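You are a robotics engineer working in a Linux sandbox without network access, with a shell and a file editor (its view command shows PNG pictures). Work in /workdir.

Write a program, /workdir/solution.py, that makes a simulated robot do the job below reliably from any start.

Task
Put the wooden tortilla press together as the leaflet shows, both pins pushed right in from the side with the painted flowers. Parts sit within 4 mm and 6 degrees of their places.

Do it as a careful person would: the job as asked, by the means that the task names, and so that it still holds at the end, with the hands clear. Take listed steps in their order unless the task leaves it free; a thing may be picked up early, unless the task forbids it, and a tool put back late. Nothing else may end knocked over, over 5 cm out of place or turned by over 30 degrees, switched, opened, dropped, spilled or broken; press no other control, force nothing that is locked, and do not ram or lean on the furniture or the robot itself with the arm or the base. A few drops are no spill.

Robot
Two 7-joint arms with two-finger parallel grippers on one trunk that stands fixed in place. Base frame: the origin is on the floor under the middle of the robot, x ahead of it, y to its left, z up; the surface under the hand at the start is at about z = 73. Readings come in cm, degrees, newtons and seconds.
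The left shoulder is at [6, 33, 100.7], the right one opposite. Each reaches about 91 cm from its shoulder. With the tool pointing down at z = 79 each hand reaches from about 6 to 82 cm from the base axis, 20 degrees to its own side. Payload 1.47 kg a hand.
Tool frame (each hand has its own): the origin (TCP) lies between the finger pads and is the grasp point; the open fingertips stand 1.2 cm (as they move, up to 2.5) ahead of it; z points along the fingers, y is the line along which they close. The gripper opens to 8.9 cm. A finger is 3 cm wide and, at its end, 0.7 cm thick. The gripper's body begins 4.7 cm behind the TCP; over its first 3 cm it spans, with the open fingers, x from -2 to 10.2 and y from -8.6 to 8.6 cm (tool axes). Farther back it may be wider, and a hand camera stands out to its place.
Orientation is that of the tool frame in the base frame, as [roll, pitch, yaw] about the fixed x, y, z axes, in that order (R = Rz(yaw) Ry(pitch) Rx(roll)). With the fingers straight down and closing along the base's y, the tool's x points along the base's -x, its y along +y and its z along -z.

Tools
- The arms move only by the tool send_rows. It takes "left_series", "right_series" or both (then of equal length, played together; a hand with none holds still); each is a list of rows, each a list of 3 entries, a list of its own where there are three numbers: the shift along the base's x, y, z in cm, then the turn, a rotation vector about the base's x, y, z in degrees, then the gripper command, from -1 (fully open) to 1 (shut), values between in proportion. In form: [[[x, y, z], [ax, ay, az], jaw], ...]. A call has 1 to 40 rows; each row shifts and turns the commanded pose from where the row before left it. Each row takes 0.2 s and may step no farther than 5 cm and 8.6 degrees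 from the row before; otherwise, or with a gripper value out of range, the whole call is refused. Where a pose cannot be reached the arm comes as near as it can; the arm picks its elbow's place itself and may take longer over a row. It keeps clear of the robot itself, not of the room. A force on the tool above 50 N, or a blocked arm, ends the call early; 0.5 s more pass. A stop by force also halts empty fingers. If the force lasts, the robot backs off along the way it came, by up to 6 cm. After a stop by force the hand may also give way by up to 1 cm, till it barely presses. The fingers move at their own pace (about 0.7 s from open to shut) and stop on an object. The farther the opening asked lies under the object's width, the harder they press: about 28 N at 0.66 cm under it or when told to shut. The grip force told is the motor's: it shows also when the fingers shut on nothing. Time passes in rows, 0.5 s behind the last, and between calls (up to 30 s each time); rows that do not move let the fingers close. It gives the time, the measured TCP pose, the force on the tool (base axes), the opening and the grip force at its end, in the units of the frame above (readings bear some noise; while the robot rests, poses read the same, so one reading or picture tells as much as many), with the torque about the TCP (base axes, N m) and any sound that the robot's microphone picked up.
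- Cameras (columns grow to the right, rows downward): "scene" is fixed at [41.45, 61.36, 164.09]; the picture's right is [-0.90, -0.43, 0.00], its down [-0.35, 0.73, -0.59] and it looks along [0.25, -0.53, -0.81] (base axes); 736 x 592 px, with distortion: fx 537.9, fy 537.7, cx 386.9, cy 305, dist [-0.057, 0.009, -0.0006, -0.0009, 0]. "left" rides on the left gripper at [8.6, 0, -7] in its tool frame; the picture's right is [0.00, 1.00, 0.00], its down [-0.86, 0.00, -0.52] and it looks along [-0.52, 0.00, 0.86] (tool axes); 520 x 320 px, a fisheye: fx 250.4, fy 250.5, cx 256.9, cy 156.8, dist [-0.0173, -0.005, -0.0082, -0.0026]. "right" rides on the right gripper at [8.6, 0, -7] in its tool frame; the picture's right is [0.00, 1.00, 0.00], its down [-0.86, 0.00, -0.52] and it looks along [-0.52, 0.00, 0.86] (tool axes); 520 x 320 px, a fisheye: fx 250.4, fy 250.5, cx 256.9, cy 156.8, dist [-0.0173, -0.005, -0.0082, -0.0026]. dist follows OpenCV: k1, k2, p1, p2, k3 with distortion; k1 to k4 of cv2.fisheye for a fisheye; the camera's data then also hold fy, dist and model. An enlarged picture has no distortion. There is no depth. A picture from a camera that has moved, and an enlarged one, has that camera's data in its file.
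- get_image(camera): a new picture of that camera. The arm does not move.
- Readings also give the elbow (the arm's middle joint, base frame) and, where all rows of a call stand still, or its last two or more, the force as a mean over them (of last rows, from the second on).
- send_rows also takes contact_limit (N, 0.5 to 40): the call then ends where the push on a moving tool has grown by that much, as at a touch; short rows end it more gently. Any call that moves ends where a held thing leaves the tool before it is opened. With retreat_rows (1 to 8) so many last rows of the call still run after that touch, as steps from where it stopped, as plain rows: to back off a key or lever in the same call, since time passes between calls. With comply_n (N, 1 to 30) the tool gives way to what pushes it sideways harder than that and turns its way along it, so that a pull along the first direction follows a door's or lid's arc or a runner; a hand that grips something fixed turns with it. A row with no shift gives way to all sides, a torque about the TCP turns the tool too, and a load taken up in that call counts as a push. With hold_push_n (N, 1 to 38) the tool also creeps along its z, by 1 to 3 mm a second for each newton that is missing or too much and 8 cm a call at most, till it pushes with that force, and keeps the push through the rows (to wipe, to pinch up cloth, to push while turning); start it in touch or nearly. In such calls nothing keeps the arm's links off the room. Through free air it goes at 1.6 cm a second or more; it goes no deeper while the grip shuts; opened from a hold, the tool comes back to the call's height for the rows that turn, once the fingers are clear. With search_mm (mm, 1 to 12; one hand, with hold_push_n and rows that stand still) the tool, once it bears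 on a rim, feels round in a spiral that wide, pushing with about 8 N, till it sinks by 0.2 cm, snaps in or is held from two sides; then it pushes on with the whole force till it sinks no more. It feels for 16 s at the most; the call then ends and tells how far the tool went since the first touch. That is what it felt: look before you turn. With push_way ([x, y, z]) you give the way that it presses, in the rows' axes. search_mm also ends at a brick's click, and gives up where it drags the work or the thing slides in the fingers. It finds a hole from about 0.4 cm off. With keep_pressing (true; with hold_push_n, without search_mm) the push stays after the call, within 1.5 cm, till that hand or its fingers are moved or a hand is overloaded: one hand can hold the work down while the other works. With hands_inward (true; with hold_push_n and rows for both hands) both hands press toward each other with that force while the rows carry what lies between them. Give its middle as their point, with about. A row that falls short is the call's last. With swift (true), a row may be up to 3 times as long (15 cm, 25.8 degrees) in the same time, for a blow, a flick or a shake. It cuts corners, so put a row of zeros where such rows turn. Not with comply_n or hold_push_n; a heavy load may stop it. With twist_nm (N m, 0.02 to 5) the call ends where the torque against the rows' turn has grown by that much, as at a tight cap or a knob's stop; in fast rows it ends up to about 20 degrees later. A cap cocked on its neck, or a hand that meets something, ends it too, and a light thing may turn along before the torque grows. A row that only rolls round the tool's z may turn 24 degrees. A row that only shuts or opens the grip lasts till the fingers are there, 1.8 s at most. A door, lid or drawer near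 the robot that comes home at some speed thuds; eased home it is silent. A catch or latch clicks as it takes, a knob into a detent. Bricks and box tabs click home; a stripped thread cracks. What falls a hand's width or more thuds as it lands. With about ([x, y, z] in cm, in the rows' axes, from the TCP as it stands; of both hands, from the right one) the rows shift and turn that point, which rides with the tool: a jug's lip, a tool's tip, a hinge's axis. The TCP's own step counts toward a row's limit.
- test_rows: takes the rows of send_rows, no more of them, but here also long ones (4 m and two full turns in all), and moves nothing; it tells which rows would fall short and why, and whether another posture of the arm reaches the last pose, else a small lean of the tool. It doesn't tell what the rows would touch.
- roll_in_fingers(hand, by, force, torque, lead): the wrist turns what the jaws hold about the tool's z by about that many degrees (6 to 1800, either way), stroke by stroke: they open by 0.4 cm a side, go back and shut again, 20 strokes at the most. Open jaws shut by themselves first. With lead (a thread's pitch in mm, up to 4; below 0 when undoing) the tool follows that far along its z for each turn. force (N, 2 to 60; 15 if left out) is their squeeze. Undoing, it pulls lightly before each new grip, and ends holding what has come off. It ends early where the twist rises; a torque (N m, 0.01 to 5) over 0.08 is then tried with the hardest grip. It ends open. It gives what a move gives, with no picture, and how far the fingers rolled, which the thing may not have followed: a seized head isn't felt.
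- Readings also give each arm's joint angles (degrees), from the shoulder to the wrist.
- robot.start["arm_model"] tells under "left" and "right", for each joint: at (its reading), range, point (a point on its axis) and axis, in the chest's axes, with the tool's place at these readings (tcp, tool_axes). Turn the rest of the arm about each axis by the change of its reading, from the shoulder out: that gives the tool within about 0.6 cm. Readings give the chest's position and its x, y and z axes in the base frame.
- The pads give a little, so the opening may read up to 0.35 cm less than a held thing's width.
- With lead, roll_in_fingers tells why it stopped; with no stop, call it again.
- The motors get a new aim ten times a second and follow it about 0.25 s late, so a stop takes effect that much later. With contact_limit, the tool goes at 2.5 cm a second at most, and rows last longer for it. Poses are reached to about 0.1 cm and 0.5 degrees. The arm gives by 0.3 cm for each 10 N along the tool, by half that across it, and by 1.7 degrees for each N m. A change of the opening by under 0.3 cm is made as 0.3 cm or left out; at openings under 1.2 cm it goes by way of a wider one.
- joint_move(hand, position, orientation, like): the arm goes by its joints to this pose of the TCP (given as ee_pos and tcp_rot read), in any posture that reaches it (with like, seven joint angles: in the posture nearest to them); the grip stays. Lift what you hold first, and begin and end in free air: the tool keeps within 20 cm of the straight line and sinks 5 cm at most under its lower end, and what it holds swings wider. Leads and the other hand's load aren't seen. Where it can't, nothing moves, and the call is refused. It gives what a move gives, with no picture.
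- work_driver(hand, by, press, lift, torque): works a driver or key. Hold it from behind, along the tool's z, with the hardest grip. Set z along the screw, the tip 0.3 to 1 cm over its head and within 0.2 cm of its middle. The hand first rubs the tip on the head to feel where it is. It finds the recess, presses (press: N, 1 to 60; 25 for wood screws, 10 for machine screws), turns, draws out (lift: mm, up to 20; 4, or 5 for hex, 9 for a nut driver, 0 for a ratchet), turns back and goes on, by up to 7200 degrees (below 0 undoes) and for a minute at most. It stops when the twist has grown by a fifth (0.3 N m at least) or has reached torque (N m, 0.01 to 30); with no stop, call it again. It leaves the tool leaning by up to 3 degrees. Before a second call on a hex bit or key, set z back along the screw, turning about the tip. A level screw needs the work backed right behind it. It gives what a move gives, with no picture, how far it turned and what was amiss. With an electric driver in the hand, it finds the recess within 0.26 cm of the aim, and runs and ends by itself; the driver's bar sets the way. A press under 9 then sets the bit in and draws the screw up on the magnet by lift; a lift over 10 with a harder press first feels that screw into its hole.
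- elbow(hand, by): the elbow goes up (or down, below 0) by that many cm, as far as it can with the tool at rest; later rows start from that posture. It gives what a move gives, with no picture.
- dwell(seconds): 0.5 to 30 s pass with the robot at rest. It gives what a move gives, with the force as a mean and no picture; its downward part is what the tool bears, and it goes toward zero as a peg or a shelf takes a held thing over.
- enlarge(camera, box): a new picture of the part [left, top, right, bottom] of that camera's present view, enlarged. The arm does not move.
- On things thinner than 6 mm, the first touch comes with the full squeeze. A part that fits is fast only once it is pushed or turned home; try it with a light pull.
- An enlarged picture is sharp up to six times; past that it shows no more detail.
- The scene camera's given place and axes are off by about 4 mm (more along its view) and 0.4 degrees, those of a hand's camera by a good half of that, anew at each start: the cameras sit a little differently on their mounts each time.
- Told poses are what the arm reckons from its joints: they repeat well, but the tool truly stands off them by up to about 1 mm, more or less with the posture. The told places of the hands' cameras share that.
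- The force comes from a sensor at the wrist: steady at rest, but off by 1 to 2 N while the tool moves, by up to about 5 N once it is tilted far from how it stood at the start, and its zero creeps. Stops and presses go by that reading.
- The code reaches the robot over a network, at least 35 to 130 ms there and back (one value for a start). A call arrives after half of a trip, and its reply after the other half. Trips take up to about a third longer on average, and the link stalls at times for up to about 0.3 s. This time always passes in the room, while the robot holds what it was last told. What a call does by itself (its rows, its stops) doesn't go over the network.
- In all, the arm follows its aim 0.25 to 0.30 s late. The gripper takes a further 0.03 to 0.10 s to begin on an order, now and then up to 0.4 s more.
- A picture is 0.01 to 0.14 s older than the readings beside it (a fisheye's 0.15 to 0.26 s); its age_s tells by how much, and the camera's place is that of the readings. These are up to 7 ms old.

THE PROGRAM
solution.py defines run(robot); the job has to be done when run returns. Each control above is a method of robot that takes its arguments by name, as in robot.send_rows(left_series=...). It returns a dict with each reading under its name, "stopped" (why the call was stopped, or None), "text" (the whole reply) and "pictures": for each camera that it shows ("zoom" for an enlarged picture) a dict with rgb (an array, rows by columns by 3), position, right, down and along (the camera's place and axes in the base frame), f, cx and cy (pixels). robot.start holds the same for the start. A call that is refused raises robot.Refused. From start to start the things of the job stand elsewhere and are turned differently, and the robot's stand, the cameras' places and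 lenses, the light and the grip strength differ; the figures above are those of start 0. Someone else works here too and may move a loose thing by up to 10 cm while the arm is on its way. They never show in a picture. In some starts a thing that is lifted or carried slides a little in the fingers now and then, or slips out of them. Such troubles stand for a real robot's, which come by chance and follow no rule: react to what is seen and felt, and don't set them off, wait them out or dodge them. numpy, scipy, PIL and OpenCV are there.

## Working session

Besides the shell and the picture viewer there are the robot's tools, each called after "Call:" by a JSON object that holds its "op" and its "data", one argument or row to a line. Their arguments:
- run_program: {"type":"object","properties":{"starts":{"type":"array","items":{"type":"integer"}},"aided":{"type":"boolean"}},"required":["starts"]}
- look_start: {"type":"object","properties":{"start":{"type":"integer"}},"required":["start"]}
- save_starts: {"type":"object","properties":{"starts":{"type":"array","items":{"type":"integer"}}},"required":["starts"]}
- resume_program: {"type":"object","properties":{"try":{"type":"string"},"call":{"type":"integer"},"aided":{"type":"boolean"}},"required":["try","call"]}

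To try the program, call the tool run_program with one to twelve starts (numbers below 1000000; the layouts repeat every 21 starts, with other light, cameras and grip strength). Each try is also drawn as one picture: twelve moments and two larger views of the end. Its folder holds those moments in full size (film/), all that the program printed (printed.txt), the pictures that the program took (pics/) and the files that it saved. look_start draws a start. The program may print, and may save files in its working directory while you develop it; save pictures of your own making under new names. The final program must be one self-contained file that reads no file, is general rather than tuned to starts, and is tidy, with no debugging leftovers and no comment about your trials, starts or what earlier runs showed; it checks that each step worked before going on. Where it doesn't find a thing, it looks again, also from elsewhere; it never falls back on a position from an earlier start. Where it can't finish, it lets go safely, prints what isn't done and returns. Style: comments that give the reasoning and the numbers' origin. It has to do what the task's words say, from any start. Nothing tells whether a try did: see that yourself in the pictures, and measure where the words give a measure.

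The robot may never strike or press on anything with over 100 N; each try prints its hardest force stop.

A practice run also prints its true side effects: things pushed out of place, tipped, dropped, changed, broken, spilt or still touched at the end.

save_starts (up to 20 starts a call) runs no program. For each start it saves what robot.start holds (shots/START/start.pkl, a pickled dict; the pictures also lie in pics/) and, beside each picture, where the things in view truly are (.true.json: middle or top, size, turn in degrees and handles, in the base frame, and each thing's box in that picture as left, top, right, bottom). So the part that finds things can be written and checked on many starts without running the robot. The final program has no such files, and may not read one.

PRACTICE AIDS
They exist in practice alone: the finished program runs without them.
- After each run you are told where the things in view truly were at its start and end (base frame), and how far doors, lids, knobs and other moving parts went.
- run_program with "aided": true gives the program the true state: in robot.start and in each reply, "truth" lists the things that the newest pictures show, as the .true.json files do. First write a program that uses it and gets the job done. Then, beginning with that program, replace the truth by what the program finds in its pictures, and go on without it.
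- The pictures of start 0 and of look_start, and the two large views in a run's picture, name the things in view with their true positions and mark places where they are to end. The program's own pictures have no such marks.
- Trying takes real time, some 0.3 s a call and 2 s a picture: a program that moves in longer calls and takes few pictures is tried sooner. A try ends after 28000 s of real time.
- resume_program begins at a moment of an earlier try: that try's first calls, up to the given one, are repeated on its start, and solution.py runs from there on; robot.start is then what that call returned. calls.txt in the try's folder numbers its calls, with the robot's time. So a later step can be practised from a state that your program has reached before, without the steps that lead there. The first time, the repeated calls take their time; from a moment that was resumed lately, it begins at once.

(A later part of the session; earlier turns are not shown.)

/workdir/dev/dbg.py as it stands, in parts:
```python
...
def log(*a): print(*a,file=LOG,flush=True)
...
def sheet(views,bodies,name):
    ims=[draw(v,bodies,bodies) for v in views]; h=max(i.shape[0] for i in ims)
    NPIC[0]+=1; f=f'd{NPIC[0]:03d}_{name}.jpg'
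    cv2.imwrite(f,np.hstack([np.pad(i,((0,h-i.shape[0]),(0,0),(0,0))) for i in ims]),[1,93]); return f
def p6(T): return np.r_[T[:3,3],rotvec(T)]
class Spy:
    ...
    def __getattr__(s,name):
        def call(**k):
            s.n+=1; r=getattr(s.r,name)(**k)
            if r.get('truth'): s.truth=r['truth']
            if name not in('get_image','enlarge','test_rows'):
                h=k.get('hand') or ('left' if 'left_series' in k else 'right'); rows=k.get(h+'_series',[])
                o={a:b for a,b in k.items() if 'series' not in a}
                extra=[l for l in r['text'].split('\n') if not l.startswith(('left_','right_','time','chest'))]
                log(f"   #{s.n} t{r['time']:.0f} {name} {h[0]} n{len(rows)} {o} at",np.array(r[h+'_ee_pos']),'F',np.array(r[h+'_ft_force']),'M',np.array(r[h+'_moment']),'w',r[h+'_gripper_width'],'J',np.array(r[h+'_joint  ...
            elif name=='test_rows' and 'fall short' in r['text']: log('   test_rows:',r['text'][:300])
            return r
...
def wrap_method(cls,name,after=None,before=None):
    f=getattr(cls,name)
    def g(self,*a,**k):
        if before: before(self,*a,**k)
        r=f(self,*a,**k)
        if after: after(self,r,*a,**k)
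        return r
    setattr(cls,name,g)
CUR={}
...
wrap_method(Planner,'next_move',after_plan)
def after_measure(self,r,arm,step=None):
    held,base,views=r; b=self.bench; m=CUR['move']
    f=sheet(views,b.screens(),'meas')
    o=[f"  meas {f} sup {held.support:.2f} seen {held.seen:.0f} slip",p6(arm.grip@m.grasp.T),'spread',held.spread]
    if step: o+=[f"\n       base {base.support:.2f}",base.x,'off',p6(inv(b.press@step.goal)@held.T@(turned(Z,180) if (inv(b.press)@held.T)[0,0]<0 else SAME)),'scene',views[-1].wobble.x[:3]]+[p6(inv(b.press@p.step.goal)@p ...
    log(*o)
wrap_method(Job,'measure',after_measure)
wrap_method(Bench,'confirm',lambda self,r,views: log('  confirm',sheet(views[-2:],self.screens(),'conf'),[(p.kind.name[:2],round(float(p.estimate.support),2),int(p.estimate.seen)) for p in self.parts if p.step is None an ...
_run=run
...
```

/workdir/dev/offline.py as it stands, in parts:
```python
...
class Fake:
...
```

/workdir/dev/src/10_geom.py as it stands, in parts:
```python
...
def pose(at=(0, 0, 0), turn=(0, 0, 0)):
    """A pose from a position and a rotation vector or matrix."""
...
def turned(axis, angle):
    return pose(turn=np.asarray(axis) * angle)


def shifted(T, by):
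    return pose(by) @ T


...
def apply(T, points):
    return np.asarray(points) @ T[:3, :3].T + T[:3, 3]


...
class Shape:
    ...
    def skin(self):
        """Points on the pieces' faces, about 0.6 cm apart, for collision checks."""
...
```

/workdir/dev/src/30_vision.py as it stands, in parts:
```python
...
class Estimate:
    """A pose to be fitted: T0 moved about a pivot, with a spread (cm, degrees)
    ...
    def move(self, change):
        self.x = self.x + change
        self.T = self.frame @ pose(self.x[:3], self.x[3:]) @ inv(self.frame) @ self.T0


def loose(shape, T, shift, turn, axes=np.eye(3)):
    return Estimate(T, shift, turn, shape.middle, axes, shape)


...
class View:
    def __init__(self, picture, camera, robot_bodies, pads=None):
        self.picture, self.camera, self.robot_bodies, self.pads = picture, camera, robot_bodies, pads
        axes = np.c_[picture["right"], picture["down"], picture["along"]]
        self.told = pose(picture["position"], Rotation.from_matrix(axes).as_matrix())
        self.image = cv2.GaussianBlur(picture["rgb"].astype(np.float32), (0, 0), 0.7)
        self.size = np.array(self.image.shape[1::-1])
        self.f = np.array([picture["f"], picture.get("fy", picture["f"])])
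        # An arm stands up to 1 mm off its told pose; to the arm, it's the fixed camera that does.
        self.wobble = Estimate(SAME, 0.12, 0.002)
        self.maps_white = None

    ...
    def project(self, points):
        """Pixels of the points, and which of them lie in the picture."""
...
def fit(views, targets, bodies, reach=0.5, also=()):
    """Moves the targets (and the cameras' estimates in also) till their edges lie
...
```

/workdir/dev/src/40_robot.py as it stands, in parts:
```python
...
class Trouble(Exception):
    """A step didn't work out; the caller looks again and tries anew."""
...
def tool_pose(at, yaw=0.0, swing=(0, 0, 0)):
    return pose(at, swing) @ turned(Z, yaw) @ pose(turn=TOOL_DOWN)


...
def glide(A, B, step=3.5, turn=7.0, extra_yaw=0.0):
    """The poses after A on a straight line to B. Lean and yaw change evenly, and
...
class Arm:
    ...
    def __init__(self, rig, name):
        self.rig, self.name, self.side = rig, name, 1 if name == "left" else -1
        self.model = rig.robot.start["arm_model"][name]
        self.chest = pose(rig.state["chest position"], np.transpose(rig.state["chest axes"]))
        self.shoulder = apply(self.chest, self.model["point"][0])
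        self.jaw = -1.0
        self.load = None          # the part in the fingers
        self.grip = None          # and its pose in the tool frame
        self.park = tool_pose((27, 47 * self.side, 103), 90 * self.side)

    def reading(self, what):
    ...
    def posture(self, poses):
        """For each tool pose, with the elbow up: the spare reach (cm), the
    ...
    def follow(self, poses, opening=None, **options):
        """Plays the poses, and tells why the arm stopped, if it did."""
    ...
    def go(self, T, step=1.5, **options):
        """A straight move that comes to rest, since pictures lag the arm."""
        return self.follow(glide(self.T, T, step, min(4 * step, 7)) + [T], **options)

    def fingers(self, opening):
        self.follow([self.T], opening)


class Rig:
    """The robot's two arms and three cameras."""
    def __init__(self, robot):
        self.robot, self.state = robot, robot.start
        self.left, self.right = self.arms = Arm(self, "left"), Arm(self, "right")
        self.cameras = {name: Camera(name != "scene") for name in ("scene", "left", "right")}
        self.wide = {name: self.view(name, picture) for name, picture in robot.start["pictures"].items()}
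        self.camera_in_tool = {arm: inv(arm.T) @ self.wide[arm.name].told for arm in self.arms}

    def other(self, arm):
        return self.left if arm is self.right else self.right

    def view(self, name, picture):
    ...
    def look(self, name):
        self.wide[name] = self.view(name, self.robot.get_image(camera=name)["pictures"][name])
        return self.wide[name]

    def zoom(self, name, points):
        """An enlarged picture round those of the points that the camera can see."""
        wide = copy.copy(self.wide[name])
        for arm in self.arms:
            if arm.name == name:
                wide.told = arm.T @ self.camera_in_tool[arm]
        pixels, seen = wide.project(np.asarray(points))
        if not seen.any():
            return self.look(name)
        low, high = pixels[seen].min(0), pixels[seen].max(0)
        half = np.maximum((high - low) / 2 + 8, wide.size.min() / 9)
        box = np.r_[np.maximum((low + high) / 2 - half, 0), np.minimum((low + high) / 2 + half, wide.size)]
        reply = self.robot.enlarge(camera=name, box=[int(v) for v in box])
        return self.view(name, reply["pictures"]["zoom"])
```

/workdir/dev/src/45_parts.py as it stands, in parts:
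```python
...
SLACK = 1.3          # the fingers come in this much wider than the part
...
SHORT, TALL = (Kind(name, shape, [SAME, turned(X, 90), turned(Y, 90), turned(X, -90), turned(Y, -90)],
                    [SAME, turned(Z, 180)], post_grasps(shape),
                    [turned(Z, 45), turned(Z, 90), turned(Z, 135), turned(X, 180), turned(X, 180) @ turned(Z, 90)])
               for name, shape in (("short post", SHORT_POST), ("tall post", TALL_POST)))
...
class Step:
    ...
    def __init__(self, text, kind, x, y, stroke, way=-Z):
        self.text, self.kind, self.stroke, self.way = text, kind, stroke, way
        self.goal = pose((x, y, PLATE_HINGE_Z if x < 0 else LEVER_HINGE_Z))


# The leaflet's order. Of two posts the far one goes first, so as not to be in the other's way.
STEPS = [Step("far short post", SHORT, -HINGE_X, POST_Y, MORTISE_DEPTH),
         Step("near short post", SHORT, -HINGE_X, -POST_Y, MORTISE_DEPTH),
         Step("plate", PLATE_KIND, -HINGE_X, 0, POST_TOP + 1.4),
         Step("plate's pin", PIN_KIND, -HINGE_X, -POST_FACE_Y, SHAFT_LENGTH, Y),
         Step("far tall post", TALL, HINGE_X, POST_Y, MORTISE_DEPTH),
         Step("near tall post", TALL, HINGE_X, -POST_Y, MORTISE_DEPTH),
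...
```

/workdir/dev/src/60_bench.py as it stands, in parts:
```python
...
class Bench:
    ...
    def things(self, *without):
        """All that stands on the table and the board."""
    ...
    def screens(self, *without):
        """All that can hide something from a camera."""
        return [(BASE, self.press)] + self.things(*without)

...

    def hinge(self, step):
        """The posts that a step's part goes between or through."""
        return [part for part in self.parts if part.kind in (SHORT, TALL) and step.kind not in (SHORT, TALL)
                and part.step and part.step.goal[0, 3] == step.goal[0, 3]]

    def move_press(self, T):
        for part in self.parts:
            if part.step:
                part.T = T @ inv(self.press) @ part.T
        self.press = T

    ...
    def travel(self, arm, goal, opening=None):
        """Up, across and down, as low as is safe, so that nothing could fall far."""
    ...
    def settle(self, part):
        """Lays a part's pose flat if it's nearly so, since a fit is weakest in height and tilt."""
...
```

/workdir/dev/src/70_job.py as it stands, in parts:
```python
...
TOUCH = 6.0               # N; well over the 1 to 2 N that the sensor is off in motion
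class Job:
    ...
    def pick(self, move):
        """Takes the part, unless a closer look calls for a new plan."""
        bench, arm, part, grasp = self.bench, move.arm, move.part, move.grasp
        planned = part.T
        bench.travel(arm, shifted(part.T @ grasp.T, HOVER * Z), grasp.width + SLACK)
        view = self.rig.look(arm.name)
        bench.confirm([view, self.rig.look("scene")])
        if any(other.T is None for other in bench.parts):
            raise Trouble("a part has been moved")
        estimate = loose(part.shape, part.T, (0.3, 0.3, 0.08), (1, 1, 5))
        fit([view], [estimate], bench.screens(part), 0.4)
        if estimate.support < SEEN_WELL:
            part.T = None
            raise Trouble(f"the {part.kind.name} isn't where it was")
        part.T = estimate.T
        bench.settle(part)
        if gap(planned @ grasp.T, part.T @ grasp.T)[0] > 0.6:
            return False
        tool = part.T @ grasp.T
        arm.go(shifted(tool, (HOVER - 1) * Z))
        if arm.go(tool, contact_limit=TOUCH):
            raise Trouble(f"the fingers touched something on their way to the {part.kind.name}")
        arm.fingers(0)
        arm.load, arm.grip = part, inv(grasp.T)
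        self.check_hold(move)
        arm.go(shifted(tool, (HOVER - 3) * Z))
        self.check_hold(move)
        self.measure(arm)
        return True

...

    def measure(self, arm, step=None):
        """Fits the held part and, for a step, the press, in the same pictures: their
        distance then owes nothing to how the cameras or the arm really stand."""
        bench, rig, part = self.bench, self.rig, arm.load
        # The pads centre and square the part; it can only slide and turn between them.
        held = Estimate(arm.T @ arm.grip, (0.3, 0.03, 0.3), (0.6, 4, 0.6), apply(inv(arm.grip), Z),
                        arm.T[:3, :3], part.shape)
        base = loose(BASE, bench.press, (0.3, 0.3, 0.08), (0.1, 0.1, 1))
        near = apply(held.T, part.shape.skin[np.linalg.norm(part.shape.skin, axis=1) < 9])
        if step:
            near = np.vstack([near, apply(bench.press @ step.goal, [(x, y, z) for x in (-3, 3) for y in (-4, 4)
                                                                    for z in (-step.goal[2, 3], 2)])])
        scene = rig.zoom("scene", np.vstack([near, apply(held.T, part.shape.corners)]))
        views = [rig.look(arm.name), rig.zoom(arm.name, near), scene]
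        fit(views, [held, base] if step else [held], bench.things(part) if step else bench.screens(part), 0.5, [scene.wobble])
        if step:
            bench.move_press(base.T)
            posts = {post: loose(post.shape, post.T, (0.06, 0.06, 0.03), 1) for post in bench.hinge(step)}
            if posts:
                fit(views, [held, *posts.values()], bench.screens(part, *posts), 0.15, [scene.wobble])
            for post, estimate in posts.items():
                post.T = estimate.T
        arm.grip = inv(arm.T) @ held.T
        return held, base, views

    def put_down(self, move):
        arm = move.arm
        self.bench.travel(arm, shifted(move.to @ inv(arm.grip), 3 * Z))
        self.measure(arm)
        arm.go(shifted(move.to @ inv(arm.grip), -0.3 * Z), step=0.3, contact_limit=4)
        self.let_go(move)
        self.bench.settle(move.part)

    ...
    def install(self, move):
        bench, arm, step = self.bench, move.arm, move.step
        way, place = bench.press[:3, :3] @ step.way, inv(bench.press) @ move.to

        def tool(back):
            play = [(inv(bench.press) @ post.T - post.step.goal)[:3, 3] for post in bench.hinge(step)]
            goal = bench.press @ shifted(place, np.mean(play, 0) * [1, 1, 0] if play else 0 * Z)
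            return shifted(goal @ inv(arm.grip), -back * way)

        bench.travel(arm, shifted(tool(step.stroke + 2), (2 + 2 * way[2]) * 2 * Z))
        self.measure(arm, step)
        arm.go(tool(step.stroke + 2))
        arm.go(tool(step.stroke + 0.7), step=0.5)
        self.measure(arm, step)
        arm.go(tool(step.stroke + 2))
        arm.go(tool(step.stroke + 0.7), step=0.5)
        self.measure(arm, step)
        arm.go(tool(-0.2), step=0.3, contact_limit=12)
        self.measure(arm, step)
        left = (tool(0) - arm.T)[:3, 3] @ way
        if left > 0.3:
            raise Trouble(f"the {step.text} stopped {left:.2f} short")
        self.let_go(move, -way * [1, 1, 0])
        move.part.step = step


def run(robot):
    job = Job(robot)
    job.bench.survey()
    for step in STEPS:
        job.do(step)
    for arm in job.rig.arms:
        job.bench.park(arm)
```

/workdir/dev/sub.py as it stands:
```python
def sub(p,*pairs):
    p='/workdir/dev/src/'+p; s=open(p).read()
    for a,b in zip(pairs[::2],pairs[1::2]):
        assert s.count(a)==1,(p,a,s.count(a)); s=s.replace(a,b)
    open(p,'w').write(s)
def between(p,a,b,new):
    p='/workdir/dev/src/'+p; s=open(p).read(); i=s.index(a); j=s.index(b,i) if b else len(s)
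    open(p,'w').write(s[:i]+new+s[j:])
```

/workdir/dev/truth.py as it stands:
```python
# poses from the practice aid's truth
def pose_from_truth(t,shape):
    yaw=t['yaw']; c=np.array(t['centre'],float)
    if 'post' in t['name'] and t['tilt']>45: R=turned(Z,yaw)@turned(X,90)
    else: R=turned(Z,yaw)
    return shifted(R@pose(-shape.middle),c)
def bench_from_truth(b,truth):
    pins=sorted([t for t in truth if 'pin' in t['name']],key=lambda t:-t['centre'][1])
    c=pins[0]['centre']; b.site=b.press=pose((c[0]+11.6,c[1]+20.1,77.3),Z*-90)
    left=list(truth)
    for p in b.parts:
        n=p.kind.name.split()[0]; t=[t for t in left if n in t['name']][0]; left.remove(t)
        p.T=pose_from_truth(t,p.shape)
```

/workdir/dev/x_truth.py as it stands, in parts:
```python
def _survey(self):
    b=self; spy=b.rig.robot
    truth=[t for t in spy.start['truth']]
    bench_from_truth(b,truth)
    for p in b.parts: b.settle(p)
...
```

```bash
cd /workdir && cat > /tmp/e.py <<'EOF'
exec(open('/workdir/dev/sub.py').read())
between('40_robot.py','    def zoom(self',None,'''    def zoom(self, name, points):
        """An enlarged picture round the points. Its box counts in undistorted pixels."""
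        wide = copy.copy(self.wide[name])
        wide.picture = {**wide.picture, "model": None}
        pixels = wide.project(points)[0].clip(0, wide.size)
        low, high = pixels.min(0), pixels.max(0)
        half = np.clip((high - low) / 2 + 8, wide.size.min() / 9, wide.size / 2)
        middle = np.clip((low + high) / 2, half, wide.size - half)
        reply = self.robot.enlarge(camera=name, box=[int(v) for v in np.r_[middle - half, middle + half]])
        return self.view(name, reply["pictures"]["zoom"])
''')
sub('40_robot.py','''        self.camera_in_tool = {arm: inv(arm.T) @ self.wide[arm.name].told for arm in self.arms}
''','')
between('70_job.py','    def measure(self','    def put_down','''    def regrasp_guesses(self, arm, wide):
        """The held part's pose, fitted from where it was and from where it may have slid to."""
        part, tool, others = arm.load, arm.T, self.bench.screens(arm.load)
        down = -Z + tool[:3, 1] * tool[2, 1]
        best = None
        for slide in (0, 0.5, 1.0, 1.5, 2.0, -0.5):
            # The pads centre and square the part; it can only slide and turn between them.
            held = Estimate(shifted(tool @ arm.grip, slide * down), (0.25, 0.03, 0.25), (0.6, 3, 0.6),
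                            apply(inv(arm.grip), Z), tool[:3, :3], part.shape)
            fit([wide], [held], others, 0.3)
            if best is None or held.support > best.support + 0.02:
                best = held
            if best.support > 0.88:
                break
        return best

    def measure(self, arm, step=None):
        """Fits the held part and, for a step, the press, in the same pictures: their
        distance then owes nothing to how the cameras or the arm really stand."""
        bench, rig, part = self.bench, self.rig, arm.load
        wide = rig.look(arm.name)
        held = self.regrasp_guesses(arm, wide)
        base = loose(BASE, bench.press, (0.3, 0.3, 0.08), (0.1, 0.1, 1))
        near = apply(held.T, part.shape.skin[np.linalg.norm(part.shape.skin, axis=1) < 9])
        if step:
            near = np.vstack([near, apply(bench.press @ step.goal, [(x, y, z) for x in (-3, 3) for y in (-4, 4)
                                                                    for z in (-step.goal[2, 3], 2)])])
        scene = rig.zoom("scene", np.vstack([near, apply(held.T, part.shape.corners)]))
        views = [wide, rig.zoom(arm.name, near), scene]
        if step:
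            fit(views, [base], bench.things(part) + [(part.shape, held.T)], 0.5, [scene.wobble])
            bench.move_press(base.T)
        posts = {post: loose(post.shape, post.T, (0.06, 0.06, 0.03), 1) for post in bench.hinge(step)}
        fit(views, [held, *posts.values()], bench.screens(part, *posts), 0.15, [scene.wobble])
        for post, estimate in posts.items():
            post.T = estimate.T
        arm.grip = inv(arm.T) @ held.T
        return held, base, views

''')
between('70_job.py','        bench.travel(arm, shifted(tool(step.stroke + 2)','        left = ','''        bench.travel(arm, shifted(tool(step.stroke + 2), (2 + 2 * way[2]) * 2 * Z))
        for _ in range(3):
            self.measure(arm, step)
            back, entry = tool(step.stroke + 2), tool(step.stroke + 0.6)
            if gap(arm.T, entry)[0] < 0.06:
                break
            arm.follow(glide(arm.T, back, 1.5, 4) + glide(back, entry, 0.5) + [entry])
        else:
            self.measure(arm, step)
        poses = []
        if step.kind in (SHORT, TALL):
            poses = [shifted(tool(step.stroke + 0.2 - 0.022 * k), apply(turned(Z, 45 * k), 0.03 * min(k, 32 - k, 4) * X))
                     for k in range(33)]
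        poses += glide((poses or [arm.T])[-1], tool(-0.3), 0.3)
        arm.follow(poses, contact_limit=8)
        self.measure(arm, step)
''')
sub('60_bench.py','''return [part for part in self.parts if part.kind in (SHORT, TALL) and step.kind not in (SHORT, TALL)
                and part.step and part.step.goal[0, 3] == step.goal[0, 3]]''','''return [part for part in self.parts if step and step.kind not in (SHORT, TALL) and part.kind in (SHORT, TALL)
                and part.step and part.step.goal[0, 3] == step.goal[0, 3]]''')
EOF
python3 /tmp/e.py; sed -i "s/not l.startswith(('left_','right_','time','chest'))/not l.startswith(('left_','right_','time','chest','left joints','right joints'))/" dev/dbg.py; python3 dev/build.py dev/dbg.py dev/truth.py dev/x_truth.py
```

```text
(no output)
```

Call:
{"op": "run_program", "data": {
  "starts": [3,5],
  "aided": true
}}

```text
start 3: the program ran to its end; ended at 105 s after 84 calls; force stops 0; side effects: wood press hinge post2 is still touched; picture: runs/013_start3/film.png
truly, at the start (base frame, cm): short post middle [65.2, -18.0, 77.6], turned -172.0 degrees; short post middle [72.2, -35.3, 77.6], turned -37.0 degrees; tall post middle [65.7, -33.7, 79.0], turned -112.0 degrees; tall post middle [71.1, -19.7, 79.0], turned -14.0 degrees; wooden press plate middle [65.9, 26.3, 76.3], turned 0.0 degrees; wooden press lever middle [41.4, -1.9, 74.3], turned 99.0 degrees; press pin middle [54.1, -20.3, 75.6], turned -90.0 degrees; press pin middle [54.1, -27.3, 75.6], turned -90.0 degrees; wooden press base middle [65.7, -0.2, 75.6], turned -90.0 degrees; press board middle [63.7, -0.2, 74.3], turned -90.0 degrees
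truly, at the end (base frame, cm): short post middle [68.3, 11.1, 78.5], turned -91.0 degrees; short post middle [63.3, 11.2, 80.8], turned 89.0 degrees; tall post middle [65.7, -33.7, 79.0], turned -112.0 degrees; tall post middle [71.1, -19.7, 79.0], turned -14.0 degrees; wooden press plate middle [65.9, 26.3, 76.3], turned 0.0 degrees; wooden press lever middle [41.4, -1.9, 74.3], turned 99.0 degrees; press pin middle [54.1, -20.3, 75.6], turned -90.0 degrees; press pin middle [54.1, -27.3, 75.6], turned -90.0 degrees; wooden press base middle [65.7, -0.2, 75.6], turned -90.0 degrees; press board middle [63.7, -0.2, 74.3], turned -90.0 degrees; tortilla press leaflet middle [92.0, -0.2, 86.3], turned -90.0 degrees; coconut bar middle [39.0, 69.1, 73.9], turned -175.0 degrees; pink gift box right inner wall middle [42.0, 76.8, 73.1], turned to 0.0 degrees (shut 90.0, open 0.0)
truly, parts that move: pink gift box right inner wall turns from 90 (shut) to 0 (open) degrees: 0 at the start, 0 to 0 on the way, 0 at the end
EXC Trouble('the near short post stopped 1.72 short')

start 5: the program ran to its end; ended at 160 s after 123 calls; force stops 0; side effects: none; picture: runs/013_start5/film.png
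truly, at the start (base frame, cm): short post middle [67.7, -20.2, 77.6], turned -90.0 degrees; short post middle [70.1, -32.4, 77.6], turned -89.0 degrees; tall post middle [76.6, -32.6, 79.0], turned -130.0 degrees; tall post middle [77.8, -13.7, 79.0], turned -128.0 degrees; wooden press plate middle [65.9, 26.3, 76.3], turned 0.0 degrees; wooden press lever middle [42.8, 4.1, 75.0], turned 128.0 degrees; press pin middle [54.1, -20.3, 75.6], turned -90.0 degrees; press pin middle [54.1, -27.3, 75.6], turned -90.0 degrees; wooden press base middle [65.7, -0.2, 75.6], turned -90.0 degrees; press board middle [63.7, -0.2, 74.3], turned -90.0 degrees
truly, at the end (base frame, cm): short post middle [68.2, 11.1, 78.5], turned 90.0 degrees; short post middle [63.2, 11.1, 78.5], turned 90.0 degrees; tall post middle [76.6, -32.6, 79.0], turned -130.0 degrees; tall post middle [77.8, -13.7, 79.0], turned -128.0 degrees; wooden press plate middle [65.7, 2.0, 79.7], turned -90.0 degrees; wooden press lever middle [42.8, 4.1, 75.0], turned 128.0 degrees; press pin middle [54.1, -20.3, 75.6], turned -90.0 degrees; press pin middle [54.1, -27.3, 75.6], turned -90.0 degrees; wooden press base middle [65.7, -0.2, 75.6], turned -90.0 degrees; press board middle [63.7, -0.2, 74.3], turned -90.0 degrees; tortilla press leaflet middle [92.0, -0.2, 86.3], turned -90.0 degrees
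truly, parts that move: pink gift box right inner wall turns from 90 (shut) to 0 (open) degrees: 0 at the start, 0 to 0 on the way, 0 at the end
EXC Trouble('there is no way to take the pin')
```

```bash
cd /workdir && cat > dev/show.sh <<'EOF'
#!/bin/bash
# show.sh run [from-pattern] : compact log
sed -n "/${2:-==}/,\$p" /workdir/runs/$1/log.txt | sed -E 's/send_rows //; s/ \{\}//; s/ +/ /g; s/\[ /[/g; s/ \]/]/g; s/the force on the tool changed by as much.*/TOUCH/; s/ spread \[[^]]*\]//; s/ M \[[^]]*\]//; s/ J \[[^]]*\]//' | cut -c1-${3:-260}
EOF
chmod +x dev/show.sh; dev/show.sh 013_start3 "== near" | grep -v '^ *File\|^ *[~^]'; echo; dev/show.sh 013_start5 | grep -v '^ *File\|^ *[~^]'
```

```text
== near short post: short post right cost 1.1 w1.8 from [72.16 -35.46 79.78] to [63.26 11.05 80.63] final tilt 20
 #53 t70 r n19 at [71.88 -35.14 87.81] F [0.2 -0.4 0.5] w 3.08 
 confirm d008_conf.jpg [('sh', 1.0, 15), ('pl', 0.87, 109), ('pi', 0.9, 7), ('ta', 1.0, 15), ('ta', 0.86, 18), ('le', 0.99, 56), ('pi', 1.0, 8)]
 #56 t71 r n2 at [71.82 -35. 86.85] F [-0.1 -0.4 0.3] w 3.08 
 #57 t74 r n5 {'contact_limit': 6.0} at [71.82 -35.05 80.95] F [0.4 -0.2 0.5] w 3.08 
 #58 t75 r n1 at [71.81 -35.07 80.95] F [0.3 -0.3 0.7] w 1.81 
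 #59 t77 r n4 at [71.88 -35.05 84.98] F [0.2 -0.4 -0.1] w 1.81 
 meas d009_meas.jpg sup 0.97 seen 24 slip [0.13 0.01 -0.08 -0.21 -0.88 0.02]
 #64 t86 r n40 at [63.71 8.65 95.19] F [0.3 -0.5 0.] w 1.81 
 #65 t88 r n7 at [63.25 11.04 86.19] F [0.5 -0.5 0.2] w 1.81 
 meas d010_meas.jpg sup 0.90 seen 29 slip [0.36 -0.11 0.09 -0.19 -3.81 -0.55] 
 base 0.88 [0.04 0.02 -0.04 0.25 0.37 -0.04] off [-0.18 0.03 4.22 0.8 2.92 1.06] scene [0. 0. 0.]
 #69 t91 r n6 at [63.25 10.88 85.02] F [0.5 -0.4 0.2] w 1.81 
 meas d011_meas.jpg sup 0.82 seen 30 slip [0.48 -0.11 0.74 -0.35 -2.51 -1.16] 
 base 0.89 [0.01 0. -0.01 0.12 0.07 -0.02] off [0.01 -0.03 2.37 -0.14 -1.5 0.33] scene [0. 0. 0.]
 #73 t93 r n6 at [63.26 10.85 85.76] F [0.2 -0.2 0.1] w 1.81 
 meas d012_meas.jpg sup 0.93 seen 28 slip [0.7 -0.1 0.77 -0.4 -10.59 -1.33] 
 base 0.86 [0.01 0.02 -0.04 0.06 0.06 0.08] off [0.04 -0.04 3.1 0.07 7.93 -0.07] scene [0. 0. 0.]
 #77 t96 r n7 at [63.27 11.16 85.74] F [0. -0.5 -0.3] w 1.81 
 meas d013_meas.jpg sup 0.90 seen 28 slip [0.77 -0.08 0.73 0.04 -11.43 -0.99] 
 base 0.89 [-0.03 -0.03 0.03 0. -0.02 -0.05] off [0.04 -0.02 3.08 0.29 0.86 -0.22] scene [0. 0. 0.]
 #81 t104 r n40 {'contact_limit': 8} at [63.28 11.33 84.38] F [0.3 0. 0.6] w 1.81 STOP stopped in row 38 (right hand): TOUCH
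 meas d014_meas.jpg sup 0.94 seen 26 slip [0.53 -0.11 0.74 -0.65 -3.06 -1.48] 
 base 0.94 [0.02 -0. -0.01 -0.01 -0.02 -0.07] off [-0.15 -0.03 1.72 -0.47 -8.49 0.63] scene [0. 0. 0.]
Traceback (most recent call last):
<run_path>.Trouble: the near short post stopped 1.72 short

cpu 4.8153811289999995

== far short post: short post right cost 2.2 w1.8 from [67.74 -20.29 79.81] to [68.33 11.02 80.71] final tilt 30
 #17 t30 r n22 at [67.8 -19.82 87.85] F [0.1 -0.1 0.1] w 3.07 
 confirm d001_conf.jpg [('sh', 0.93, 15), ('sh', 0.94, 15), ('pl', 0.9, 112), ('pi', 0.93, 14), ('ta', 0.95, 27), ('ta', 0.94, 14), ('le', 0.99, 58), ('pi', 0.94, 7)]
 #20 t31 r n2 at [67.74 -19.33 86.78] F [0. 0. 0.2] w 3.07 
 #21 t34 r n5 {'contact_limit': 6.0} at [67.79 -19.36 80.89] F [0. 0. 0.3] w 3.07 
 #22 t35 r n1 at [67.8 -19.37 80.9] F [-0.1 -0.1 0.6] w 1.79 
 #23 t37 r n4 at [67.73 -19.34 84.92] F [0.1 0. -0.3] w 1.79 
 meas d002_meas.jpg sup 0.94 seen 29 slip [0.01 0.13 -0.14 0.88 0.37 0.35]
 #28 t46 r n40 at [68.47 10.35 86.03] F [-0.1 -0.2 -0.3] w 1.79 
 meas d003_meas.jpg sup 0.91 seen 35 slip [-0.14 -0.05 0.28 0.84 -0.04 -0.49] 
 base 0.75 [-0.01 0.03 -0.07 0.26 0.08 0.05] off [-0.21 0.19 4.14 0.46 0.09 0.71] scene [-0.06 -0.03 0.07]
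 #32 t48 r n5 at [68.33 10.15 85.06] F [-0.3 -0.1 -0.2] w 1.79 
 meas d004_meas.jpg sup 0.95 seen 32 slip [-0.17 -0.04 0.37 0.81 -0.45 -0.02] 
 base 0.74 [-0.02 -0. -0.06 0.17 -0.02 0.] off [-0.11 0.06 3.14 -0.33 0.43 -0.29] scene [-0.1 0.04 0.03]
 #36 t50 r n5 at [68.28 10.09 85.01] F [-0.3 -0.1 -0.2] w 1.79 
 meas d005_meas.jpg sup 0.96 seen 34 slip [-0.1 -0.05 0.27 0.98 -0.42 0.04] 
 base 0.74 [0.01 0.02 0.01 0.04 0.01 0.01] off [0.07 0.02 3.11 0.13 -0.04 -0.43] scene [-0.06 -0.04 0.06]
 #40 t53 r n5 at [68.18 10.24 84.94] F [0. -0.1 -0.1] w 1.79 
 meas d006_meas.jpg sup 0.96 seen 37 slip [-0.09 -0.1 0.26 0.7 -0.46 0.1] 
 base 0.71 [0.03 -0.02 0.01 0.01 0.04 0.] off [-0.08 -0.08 3.03 -0.11 -0.02 0.15] scene [-0.08 -0.06 0.02]
 #44 t62 r n40 {'contact_limit': 8} at [68.27 10.18 81.92] F [-0.2 0.1 -0.2] w 1.79 
 #45 t63 r n1 {'contact_limit': 8} at [68.3 10.18 81.8] F [-0.9 -0.4 1.6] w 1.79 
 meas d007_meas.jpg sup 0.95 seen 20 slip [0.1 -0.09 0.21 0.57 -0.58 0.06] 
 base 0.73 [-0.02 0. -0.03 -0.09 -0.03 -0.02] off [0.2 0.05 -0.11 -0.23 0.29 0.28] scene [0.09 -0.19 0.05]
 #49 t64 r n1 at [68.3 10.18 81.68] F [-0.2 -0.1 0.3] w 3.17 
 #50 t66 r n6 at [68.31 10.14 88.74] F [-0.1 -0.2 0.2] w 3.17 
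== near short post: short post right cost 1.5 w1.8 from [70.09 -32.53 79.81] to [63.32 11.01 80.65] final tilt 20
 #52 t75 r n38 at [69.99 -32.03 88.37] F [0. 0.2 0.2] w 3.17 
 confirm d008_conf.jpg [('sh', 0.82, 33), ('pl', 0.9, 112), ('pi', 1.0, 7), ('ta', 0.91, 30), ('ta', 0.92, 21), ('le', 0.97, 58), ('pi', 0.76, 9)]
 #55 t76 r n2 at [70.16 -31.61 87.39] F [-0.1 0.1 0.1] w 3.17 
 #56 t79 r n5 {'contact_limit': 6.0} at [70.09 -31.58 81.43] F [0.1 0. 0.3] w 3.17 
 #57 t81 r n1 at [70.09 -31.58 81.45] F [0.3 0.2 0.3] w 1.79 
 #58 t82 r n4 at [70.11 -31.61 85.36] F [-0.1 0.1 -0.2] w 1.79 
 meas d009_meas.jpg sup 0.99 seen 34 slip [-0.03 0.11 -0.03 0.48 -0.51 0.23]
 #63 t91 r n37 at [63.39 10.27 86.66] F [0. 0. -0.3] w 1.79 
 meas d010_meas.jpg sup 0.77 seen 30 slip [-0.14 -0.05 -0.02 0.33 -0.8 -0.65] 
 base 0.68 [0.01 -0.02 0.09 -0.03 0.04 0.02] off [-0.03 0.08 4.4 -0.11 0.34 1.21] scene [-0.15 -0.08 0.02]
 #67 t93 r n5 at [63.34 10.25 85.4] F [-0.2 -0.3 -0.3] w 1.79 
 meas d011_meas.jpg sup 0.84 seen 34 slip [-0.14 -0.11 0.03 0.28 -0.5 -0.04] 
 base 0.59 [-0.03 0.04 -0.08 0.09 0.05 0.01] off [0.02 0.13 3.13 -0.01 -0.45 -0.55] scene [-0.12 -0.08 -0.]
 #71 t95 r n5 at [63.15 10.26 85.32] F [0. 0. -0.2] w 1.79 
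 meas d012_meas.jpg sup 0.86 seen 34 slip [-0.1 -0.11 0. 0.41 -0.67 0.46] 
 base 0.68 [0. -0.02 -0.03 0.04 0.03 -0.01] off [0.02 -0.08 3.09 -0.13 0.08 -0.62] scene [-0.11 -0.1 -0.]
 #75 t97 r n5 at [63.29 10.29 85.37] F [0. -0.3 -0.2] w 1.79 
 meas d013_meas.jpg sup 0.84 seen 34 slip [-0.08 -0.09 -0. 0.31 -1.08 0.61] 
 base 0.70 [0.01 -0.01 0.05 -0.04 -0.04 0.01] off [0. 0.04 3.11 -0.22 0.54 -0.28] scene [-0.14 -0.08 -0.02]
 #79 t107 r n40 {'contact_limit': 8} at [63.2 10.37 82.37] F [-0.6 -3.4 1.9] w 1.79 
 #80 t107 r n1 {'contact_limit': 8} at [63.2 10.36 82.37] F [-3.4 -5.9 6.5] w 1.79 
 meas d014_meas.jpg sup 0.97 seen 18 slip [0.1 -0.09 0.58 0.85 0.12 -0.05] 
 base 0.70 [-0.01 -0.01 0. -0.01 -0.02 -0.02] off [-0.03 -0.02 -0.52 0.77 -1.35 0.59] scene [0.12 -0.08 0.03]
 #84 t110 r n1 at [63.18 10.37 82.36] F [-0.2 -0.2 0.1] w 3.17 
 #85 t111 r n6 at [63.2 10.44 88.95] F [0.1 -0.4 -0.3] w 3.17 
== plate: plate left cost 0.7 w3.0 from [57.04 26.32 77.31] to [65.82 10.98 80.7] final tilt 0
 #87 t120 r n37 at [26.92 -46.99 103.04] F [0.1 0. 0.] w 3.17 
 #88 t121 elbow r n0 {'hand': 'right', 'by': 25} at [26.93 -46.97 103.02] F [0. 0. 0.3] w 3.17 right hand out of reach, approached as far as the arm can: row 1
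 #90 t126 l n21 at [65.59 26.42 85.75] F [-0.2 0.1 -0.3] w 4.32 
 confirm d015_conf.jpg [('pl', 0.9, 78), ('pi', 1.0, 7), ('ta', 0.91, 23), ('ta', 0.89, 24), ('le', 0.95, 58), ('pi', 0.97, 7)]
 #93 t128 l n2 at [65.68 26.2 84.83] F [-0.2 0. -0.3] w 4.32 
 #94 t131 l n6 {'contact_limit': 6.0} at [65.71 26.25 78.68] F [-0.4 0.4 -0.1] w 4.32 
 #95 t132 l n1 at [65.73 26.27 78.7] F [-0.5 0.8 0.] w 3.01 
 #96 t134 l n4 at [65.67 26.28 82.66] F [0. 0. -5.8] w 3.01 
 meas d016_meas.jpg sup 0.82 seen 136 slip [0.21 -0. -0.09 0.36 0.13 -0.04]
 #101 t143 l n40 at [65.71 3.31 89.99] F [0.1 0.3 -5.9] w 3.01 
 #102 t145 l n5 at [65.65 2.1 86.95] F [-0.3 -0.1 -5.6] w 3.01 
 meas d017_meas.jpg sup 0.81 seen 138 slip [0.23 -0.1 -0.16 -0.32 -0.18 -0.07] 
 base 0.63 [-0.22 -0.03 0.04 -0.03 -0.01 -0.] off [0.09 -0.03 4.93 0.85 -0.58 -0.06] scene [0.12 -0.06 0.03] [0.01 0.07 -0.1 -0.26 -0.74 0.63] [0.03 -0.14 -0.52 1.97 -0.89 0.65]
 #106 t147 l n5 at [65.67 2.12 85.53] F [-0.2 0.2 -5.4] w 3.01 
 meas d018_meas.jpg sup 0.83 seen 140 slip [0.22 -0.1 -0.09 0.19 -0.31 0.01] 
 base 0.51 [0.02 0.03 -0.01 -0.03 -0.01 0.05] off [0.12 -0.04 3.55 -0.76 0.02 -0.19] scene [0.09 -0.06 0.03] [0.02 0.06 -0.09 -0.16 -0.52 0.26] [0.08 -0.17 -0.51 2.26 -0.46 0.59]
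 #110 t149 l n5 at [65.67 2.21 85.56] F [-0.3 0.2 -5.7] w 3.01 
 meas d019_meas.jpg sup 0.83 seen 139 slip [0.21 -0.13 -0.15 -0.29 -0.29 -0.06] 
 base 0.58 [-0.06 -0.05 -0. -0.03 -0.01 -0.06] off [-0.01 -0.09 3.66 0.3 0.17 0.44] scene [0.13 -0.06 0.04] [0. 0.07 -0.07 -0.09 -0.42 0.15] [0.07 -0.16 -0.51 2.18 -0.47 0.6]
 #114 t152 l n5 at [65.71 2.16 85.5] F [-0.4 0. -5.5] w 3.01 
 meas d020_meas.jpg sup 0.81 seen 138 slip [0.22 -0.13 -0.15 -0.36 -0.34 0.04] 
 base 0.63 [0. 0.04 -0.01 -0.04 -0.02 -0.] off [0.08 0.03 3.53 0.25 -0.35 -0.06] scene [0.12 -0.04 0.03] [0.02 0.07 -0.06 0. -0.43 0.1] [0.11 -0.16 -0.51 2.2 -0.18 0.52]
 #118 t156 l n13 {'contact_limit': 8} at [65.62 2.15 82.1] F [0. -0.1 -3.1] w 3.01 STOP stopped in row 13 (left hand): TOUCH
 meas d021_meas.jpg sup 0.77 seen 139 slip [0.21 -0.13 -0.07 -0.07 -0.93 0.21] 
 base 0.58 [0.03 -0.02 0.01 0.04 -0.04 0.01] off [0.12 -0.07 -0.02 -0.08 -0.78 -0.23] scene [0.07 -0.11 0.03] [-0.01 0.04 0.05 0.53 -0.55 -0.15] [0.09 -0.23 -0.5 2.98 -0.52 0.43]
 #122 t158 l n1 at [65.67 2.14 82.14] F [-0.3 0.1 -0.5] w 4.29 
 #123 t160 l n6 at [65.66 2.14 89.14] F [-0.3 -0.3 -0.8] w 4.29 
Traceback (most recent call last):
<run_path>.Trouble: there is no way to take the pin

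cpu 11.166413355
```

```bash
cd /workdir && python3 - <<'EOF'
import cv2,numpy as np
ims=[cv2.imread(f'runs/013_start3/d{k:03d}_meas.jpg')[:520,520:1040] for k in (9,10,11)]+[cv2.imread(f'runs/013_start5/d{k:03d}_meas.jpg')[:520,520:1040] for k in (13,14,20)]
cv2.imwrite('dev/g.png',np.vstack([np.hstack(ims[:3]),np.hstack(ims[3:])]))
EOF
```

```text
(no output)
```

View /workdir/dev/g.png

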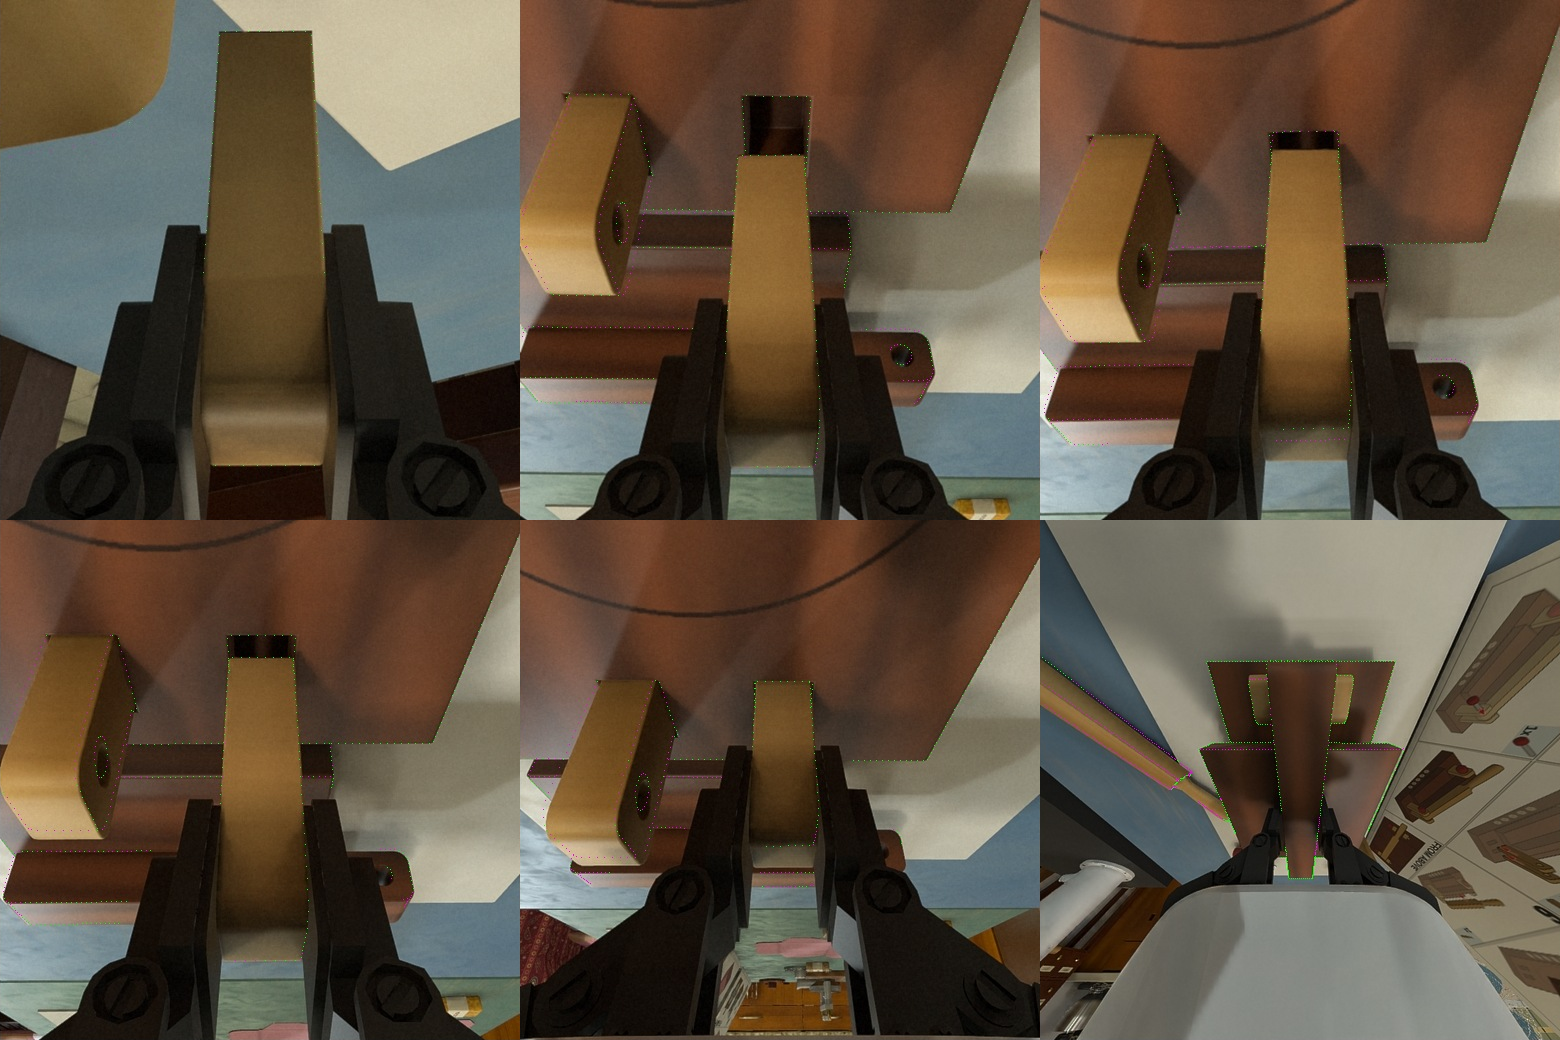

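```bash
cd /workdir && cat > /tmp/e.py <<'EOF'
exec(open('/workdir/dev/sub.py').read())
sub('40_robot.py','''        self.park = tool_pose((27, 47 * self.side, 103), 90 * self.side)
''','''        # Out of the other arm's way, and leaning so that its camera watches the press.
        self.park = tool_pose((31, 48 * self.side, 103), -55 * self.side,
                              apply(turned(Z, -55 * self.side), -36 * Y))
''','''        self.wide = {name: self.view(name, picture) for name, picture in robot.start["pictures"].items()}
''','''        self.wide = {name: self.view(name, picture) for name, picture in robot.start["pictures"].items()}
        self.lens = {arm.name: inv(arm.T) @ self.wide[arm.name].told for arm in self.arms}
''','''        self.wide[name] = self.view(name, self.robot.get_image(camera=name)["pictures"][name])
        return self.wide[name]
''','''        return self.view(name, self.robot.get_image(camera=name)["pictures"][name])
''','''    def zoom(self, name, points):''','''    def zoom(self, arm, points):''',
'''        wide = copy.copy(self.wide[name])
        wide.picture = {**wide.picture, "model": None}
''','''        wide = copy.copy(self.wide[arm.name])
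        wide.picture, wide.told = {**wide.picture, "model": None}, arm.T @ self.lens[arm.name]
''','enlarge(camera=name,','enlarge(camera=arm.name,','return self.view(name, reply','return self.view(arm.name, reply')
sub('30_vision.py','''        # An arm stands up to 1 mm off its told pose; to the arm, it's the fixed camera that does.
        self.wobble = Estimate(SAME, 0.12, 0.002)
''','''        # Each arm stands up to 1 mm off its told pose, so one's camera is off to the other.
        self.wobble = Estimate(SAME, 0.15, 0.2)
''')
between('60_bench.py','    def hinge(self','    def move_press','''    def hinge(self, step):
        """The parts, in their order, that are already at the same end of the base as a step's."""
        return [part for other in STEPS[:STEPS.index(step)] for part in self.parts
                if part.step is other and other.goal[0, 3] == step.goal[0, 3]]

''')
between('70_job.py','    def regrasp_guesses','def run(robot)','''    def see_load(self, arm, views):
        """Fits the held part, from where it was and from where it may have slid to."""
        part, tool, others = arm.load, arm.T, self.bench.screens(arm.load)
        best = None
        for slide in (0, 0.5, 1.0, 1.5, 2.0, -0.5):
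            # The pads centre and square the part; it can only slide and turn between them.
            held = Estimate(shifted(tool @ arm.grip, -slide * Z), (0.2, 0.05, 0.3), (0.6, 2, 0.6),
                            apply(inv(arm.grip), Z), tool[:3, :3], part.shape)
            fit(views, [held], others, 0.3)
            if best is None or held.support > best.support + 0.01:
                best = held
            if best.support > 0.93:
                break
        arm.grip = inv(tool) @ best.T
        return best

    def measure(self, arm, step, part):
        """Fits the part and the press in the same close-ups, from above and from the side:
        their distance then owes nothing to how the cameras or the arms really stand.
        Gives the part's estimate and those of the parts at its hinge."""
        bench, rig = self.bench, self.rig
        screens = bench.things(part)
        hinge = apply(bench.press @ step.goal, [(x, y, z) for x in (-3, 3) for y in (-4, 4) for z in (-step.goal[2, 3], 2)])
        skin = apply(part.T, part.shape.skin)
        near = skin[np.linalg.norm(part.shape.skin, axis=1) < (5 if part.shape.radius > 10 else 10)]
        side = rig.zoom(rig.other(arm), np.vstack([hinge, skin, apply(bench.press, BASE.corners)]))
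        views = [rig.look(arm.name), rig.zoom(arm, np.vstack([hinge, near])), side]
        base = loose(BASE, bench.press, (0.3, 0.3, 0.1), (0.2, 0.2, 1))
        fit(views, [base], screens + [(part.shape, part.T)], 0.5, [side.wobble])
        bench.move_press(base.T)
        estimate = self.see_load(arm, views) if arm.load else loose(part.shape, part.T, 0.3, 3)
        others = {other: loose(other.shape, other.T, 0.07, 0.7) for other in bench.hinge(step)}
        fit(views, [estimate, *others.values()], bench.screens(part, *others), 0.2 if arm.load else 0.4)
        if arm.load:
            arm.grip = inv(arm.T) @ estimate.T
        self.last = views, base
        return estimate, others

    def put_down(self, move):
        arm = move.arm
        self.bench.travel(arm, shifted(move.to @ inv(arm.grip), 3 * Z))
        self.see_load(arm, [self.rig.look(arm.name)])
        arm.go(shifted(move.to @ inv(arm.grip), -0.3 * Z), step=0.3, contact_limit=4)
        self.let_go(move)
        self.bench.settle(move.part)

    def let_go(self, move, back=0 * Z):
        arm = move.arm
        move.part.T = arm.T @ arm.grip
        arm.load = None
        arm.fingers(move.grasp.width + SLACK)
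        arm.follow(glide(arm.T, shifted(arm.T, back), 1) + glide(shifted(arm.T, back), shifted(arm.T, back + HOVER * Z), 1.5))

    def install(self, move):
        bench, arm, step, part = self.bench, move.arm, move.step, move.part
        way, place, play = bench.press[:3, :3] @ step.way, inv(bench.press) @ move.to, np.zeros(3)

        def tool(back):
            return shifted(bench.press @ shifted(place, play) @ inv(arm.grip), -back * way)

        def measure():
            _, others = self.measure(arm, step, part)
            if step.kind not in (SHORT, TALL):
                offsets = [bench.press[:3, :3].T @ (estimate.T - other.T)[:3, 3] for other, estimate in others.items()]
                play[:2] = np.mean(offsets, 0)[:2]

        bench.travel(arm, shifted(tool(step.stroke + 2), (3 + 2 * way[2]) * Z))
        for _ in range(3):
            measure()
            back, entry = tool(step.stroke + 2), tool(step.stroke + 0.6)
            if np.linalg.norm(np.cross(way, (entry @ arm.grip - arm.T @ arm.grip) @ step.tip)) < 0.06 and gap(arm.T, entry)[0] < 0.3:
                break
            arm.follow(glide(arm.T, back, 1.5, 4) + glide(back, entry, 0.5) + [entry], contact_limit=TOUCH)
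        else:
            measure()
        if step.kind in (SHORT, TALL):
            arm.follow([shifted(tool(step.stroke + 0.2 - 0.022 * k), apply(turned(Z, 45 * k), 0.03 * min(k, 32 - k, 4) * X))
                        for k in range(33)], contact_limit=8)
        arm.go(tool(-0.2), 0.3, contact_limit=8)
        measure()
        left = (tool(0) - arm.T)[:3, 3] @ way
        if left > 0.3:
            raise Trouble(f"the {step.text} stopped {left:.2f} short")
        self.let_go(move, -way * [1, 1, 0])
        part.T, part.step = bench.press @ place, step
        self.measure(arm, step, part)


''')
sub('70_job.py','''        self.measure(arm)
        return True''','''        self.see_load(arm, [self.rig.look(arm.name)])
        return True''','@ step.tip)) < 0.06','@ np.r_[step.tip, 1])[:3]) < 0.06','np.cross(way, (entry @ arm.grip - arm.T @ arm.grip) @','np.cross(way, ((entry - arm.T) @ arm.grip @')
sub('70_job.py','@ np.r_[step.tip, 1])[:3]) < 0.06','@ np.r_[step.tip, 1])[:3])) < 0.06')
sub('45_parts.py','''        self.goal = pose((x, y, PLATE_HINGE_Z if x < 0 else LEVER_HINGE_Z))
''','''        self.goal = pose((x, y, PLATE_HINGE_Z if x < 0 else LEVER_HINGE_Z))
        self.tip = way * (kind.shape.corners @ way).max()      # what goes in first
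''')
s=open('/workdir/dev/dbg.py').read()
i=s.index('def after_measure'); j=s.index("wrap_method(Bench,'confirm'")
s=s[:i]+'''def off6(b,step,T):
    D=inv(b.press@step.goal)@T
    return p6(D@(turned(Z,180) if D[0,0]<0 else SAME))
def after_measure(self,r,arm,step,part):
    held,others=r; views,base=self.last; b=self.bench; m=CUR['move']
    f=sheet(views,b.screens(part,*others)+[(e.shape,e.T) for e in (held,*others.values())],'meas')
    log(f"  meas {f[:4]} sup {held.support:.2f}/{held.seen:.0f} base {base.support:.2f}",*(['slip',p6(arm.grip@m.grasp.T)] if arm.load else []),'off',off6(b,step,held.T),*[off6(b,p.step,e.T)[:3] for p,e in others.items()])
wrap_method(Job,'measure',after_measure)
wrap_method(Job,'pick',lambda self,r,m: r and log('  picked slip',p6(m.arm.grip@m.grasp.T)))
'''+s[j:]
open('/workdir/dev/dbg.py','w').write(s)
EOF
python3 /tmp/e.py; python3 dev/build.py dev/dbg.py dev/truth.py dev/x_truth.py; cat > /tmp/d.py <<'EOF'
exec(open('/workdir/dev/offline.py').read())
rig=Rig(Fake(pickle.load(open('/workdir/shots/3/start.pkl','rb'))))
for a in rig.arms: print(a.park, np.ravel(a.posture([a.park])))
EOF
python3 /tmp/d.py
```

```text
[[ -0.46   0.82   0.34  31.  ]
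 [  0.66   0.57  -0.48  48.  ]
 [ -0.59   0.    -0.81 103.  ]
 [  0.     0.     0.     1.  ]] [30.38 87.94 61.05]
[[ -0.46  -0.82   0.34  31.  ]
 [ -0.66   0.57   0.48 -48.  ]
 [ -0.59  -0.    -0.81 103.  ]
 [  0.     0.     0.     1.  ]] [30.39 87.92 61.09]
```

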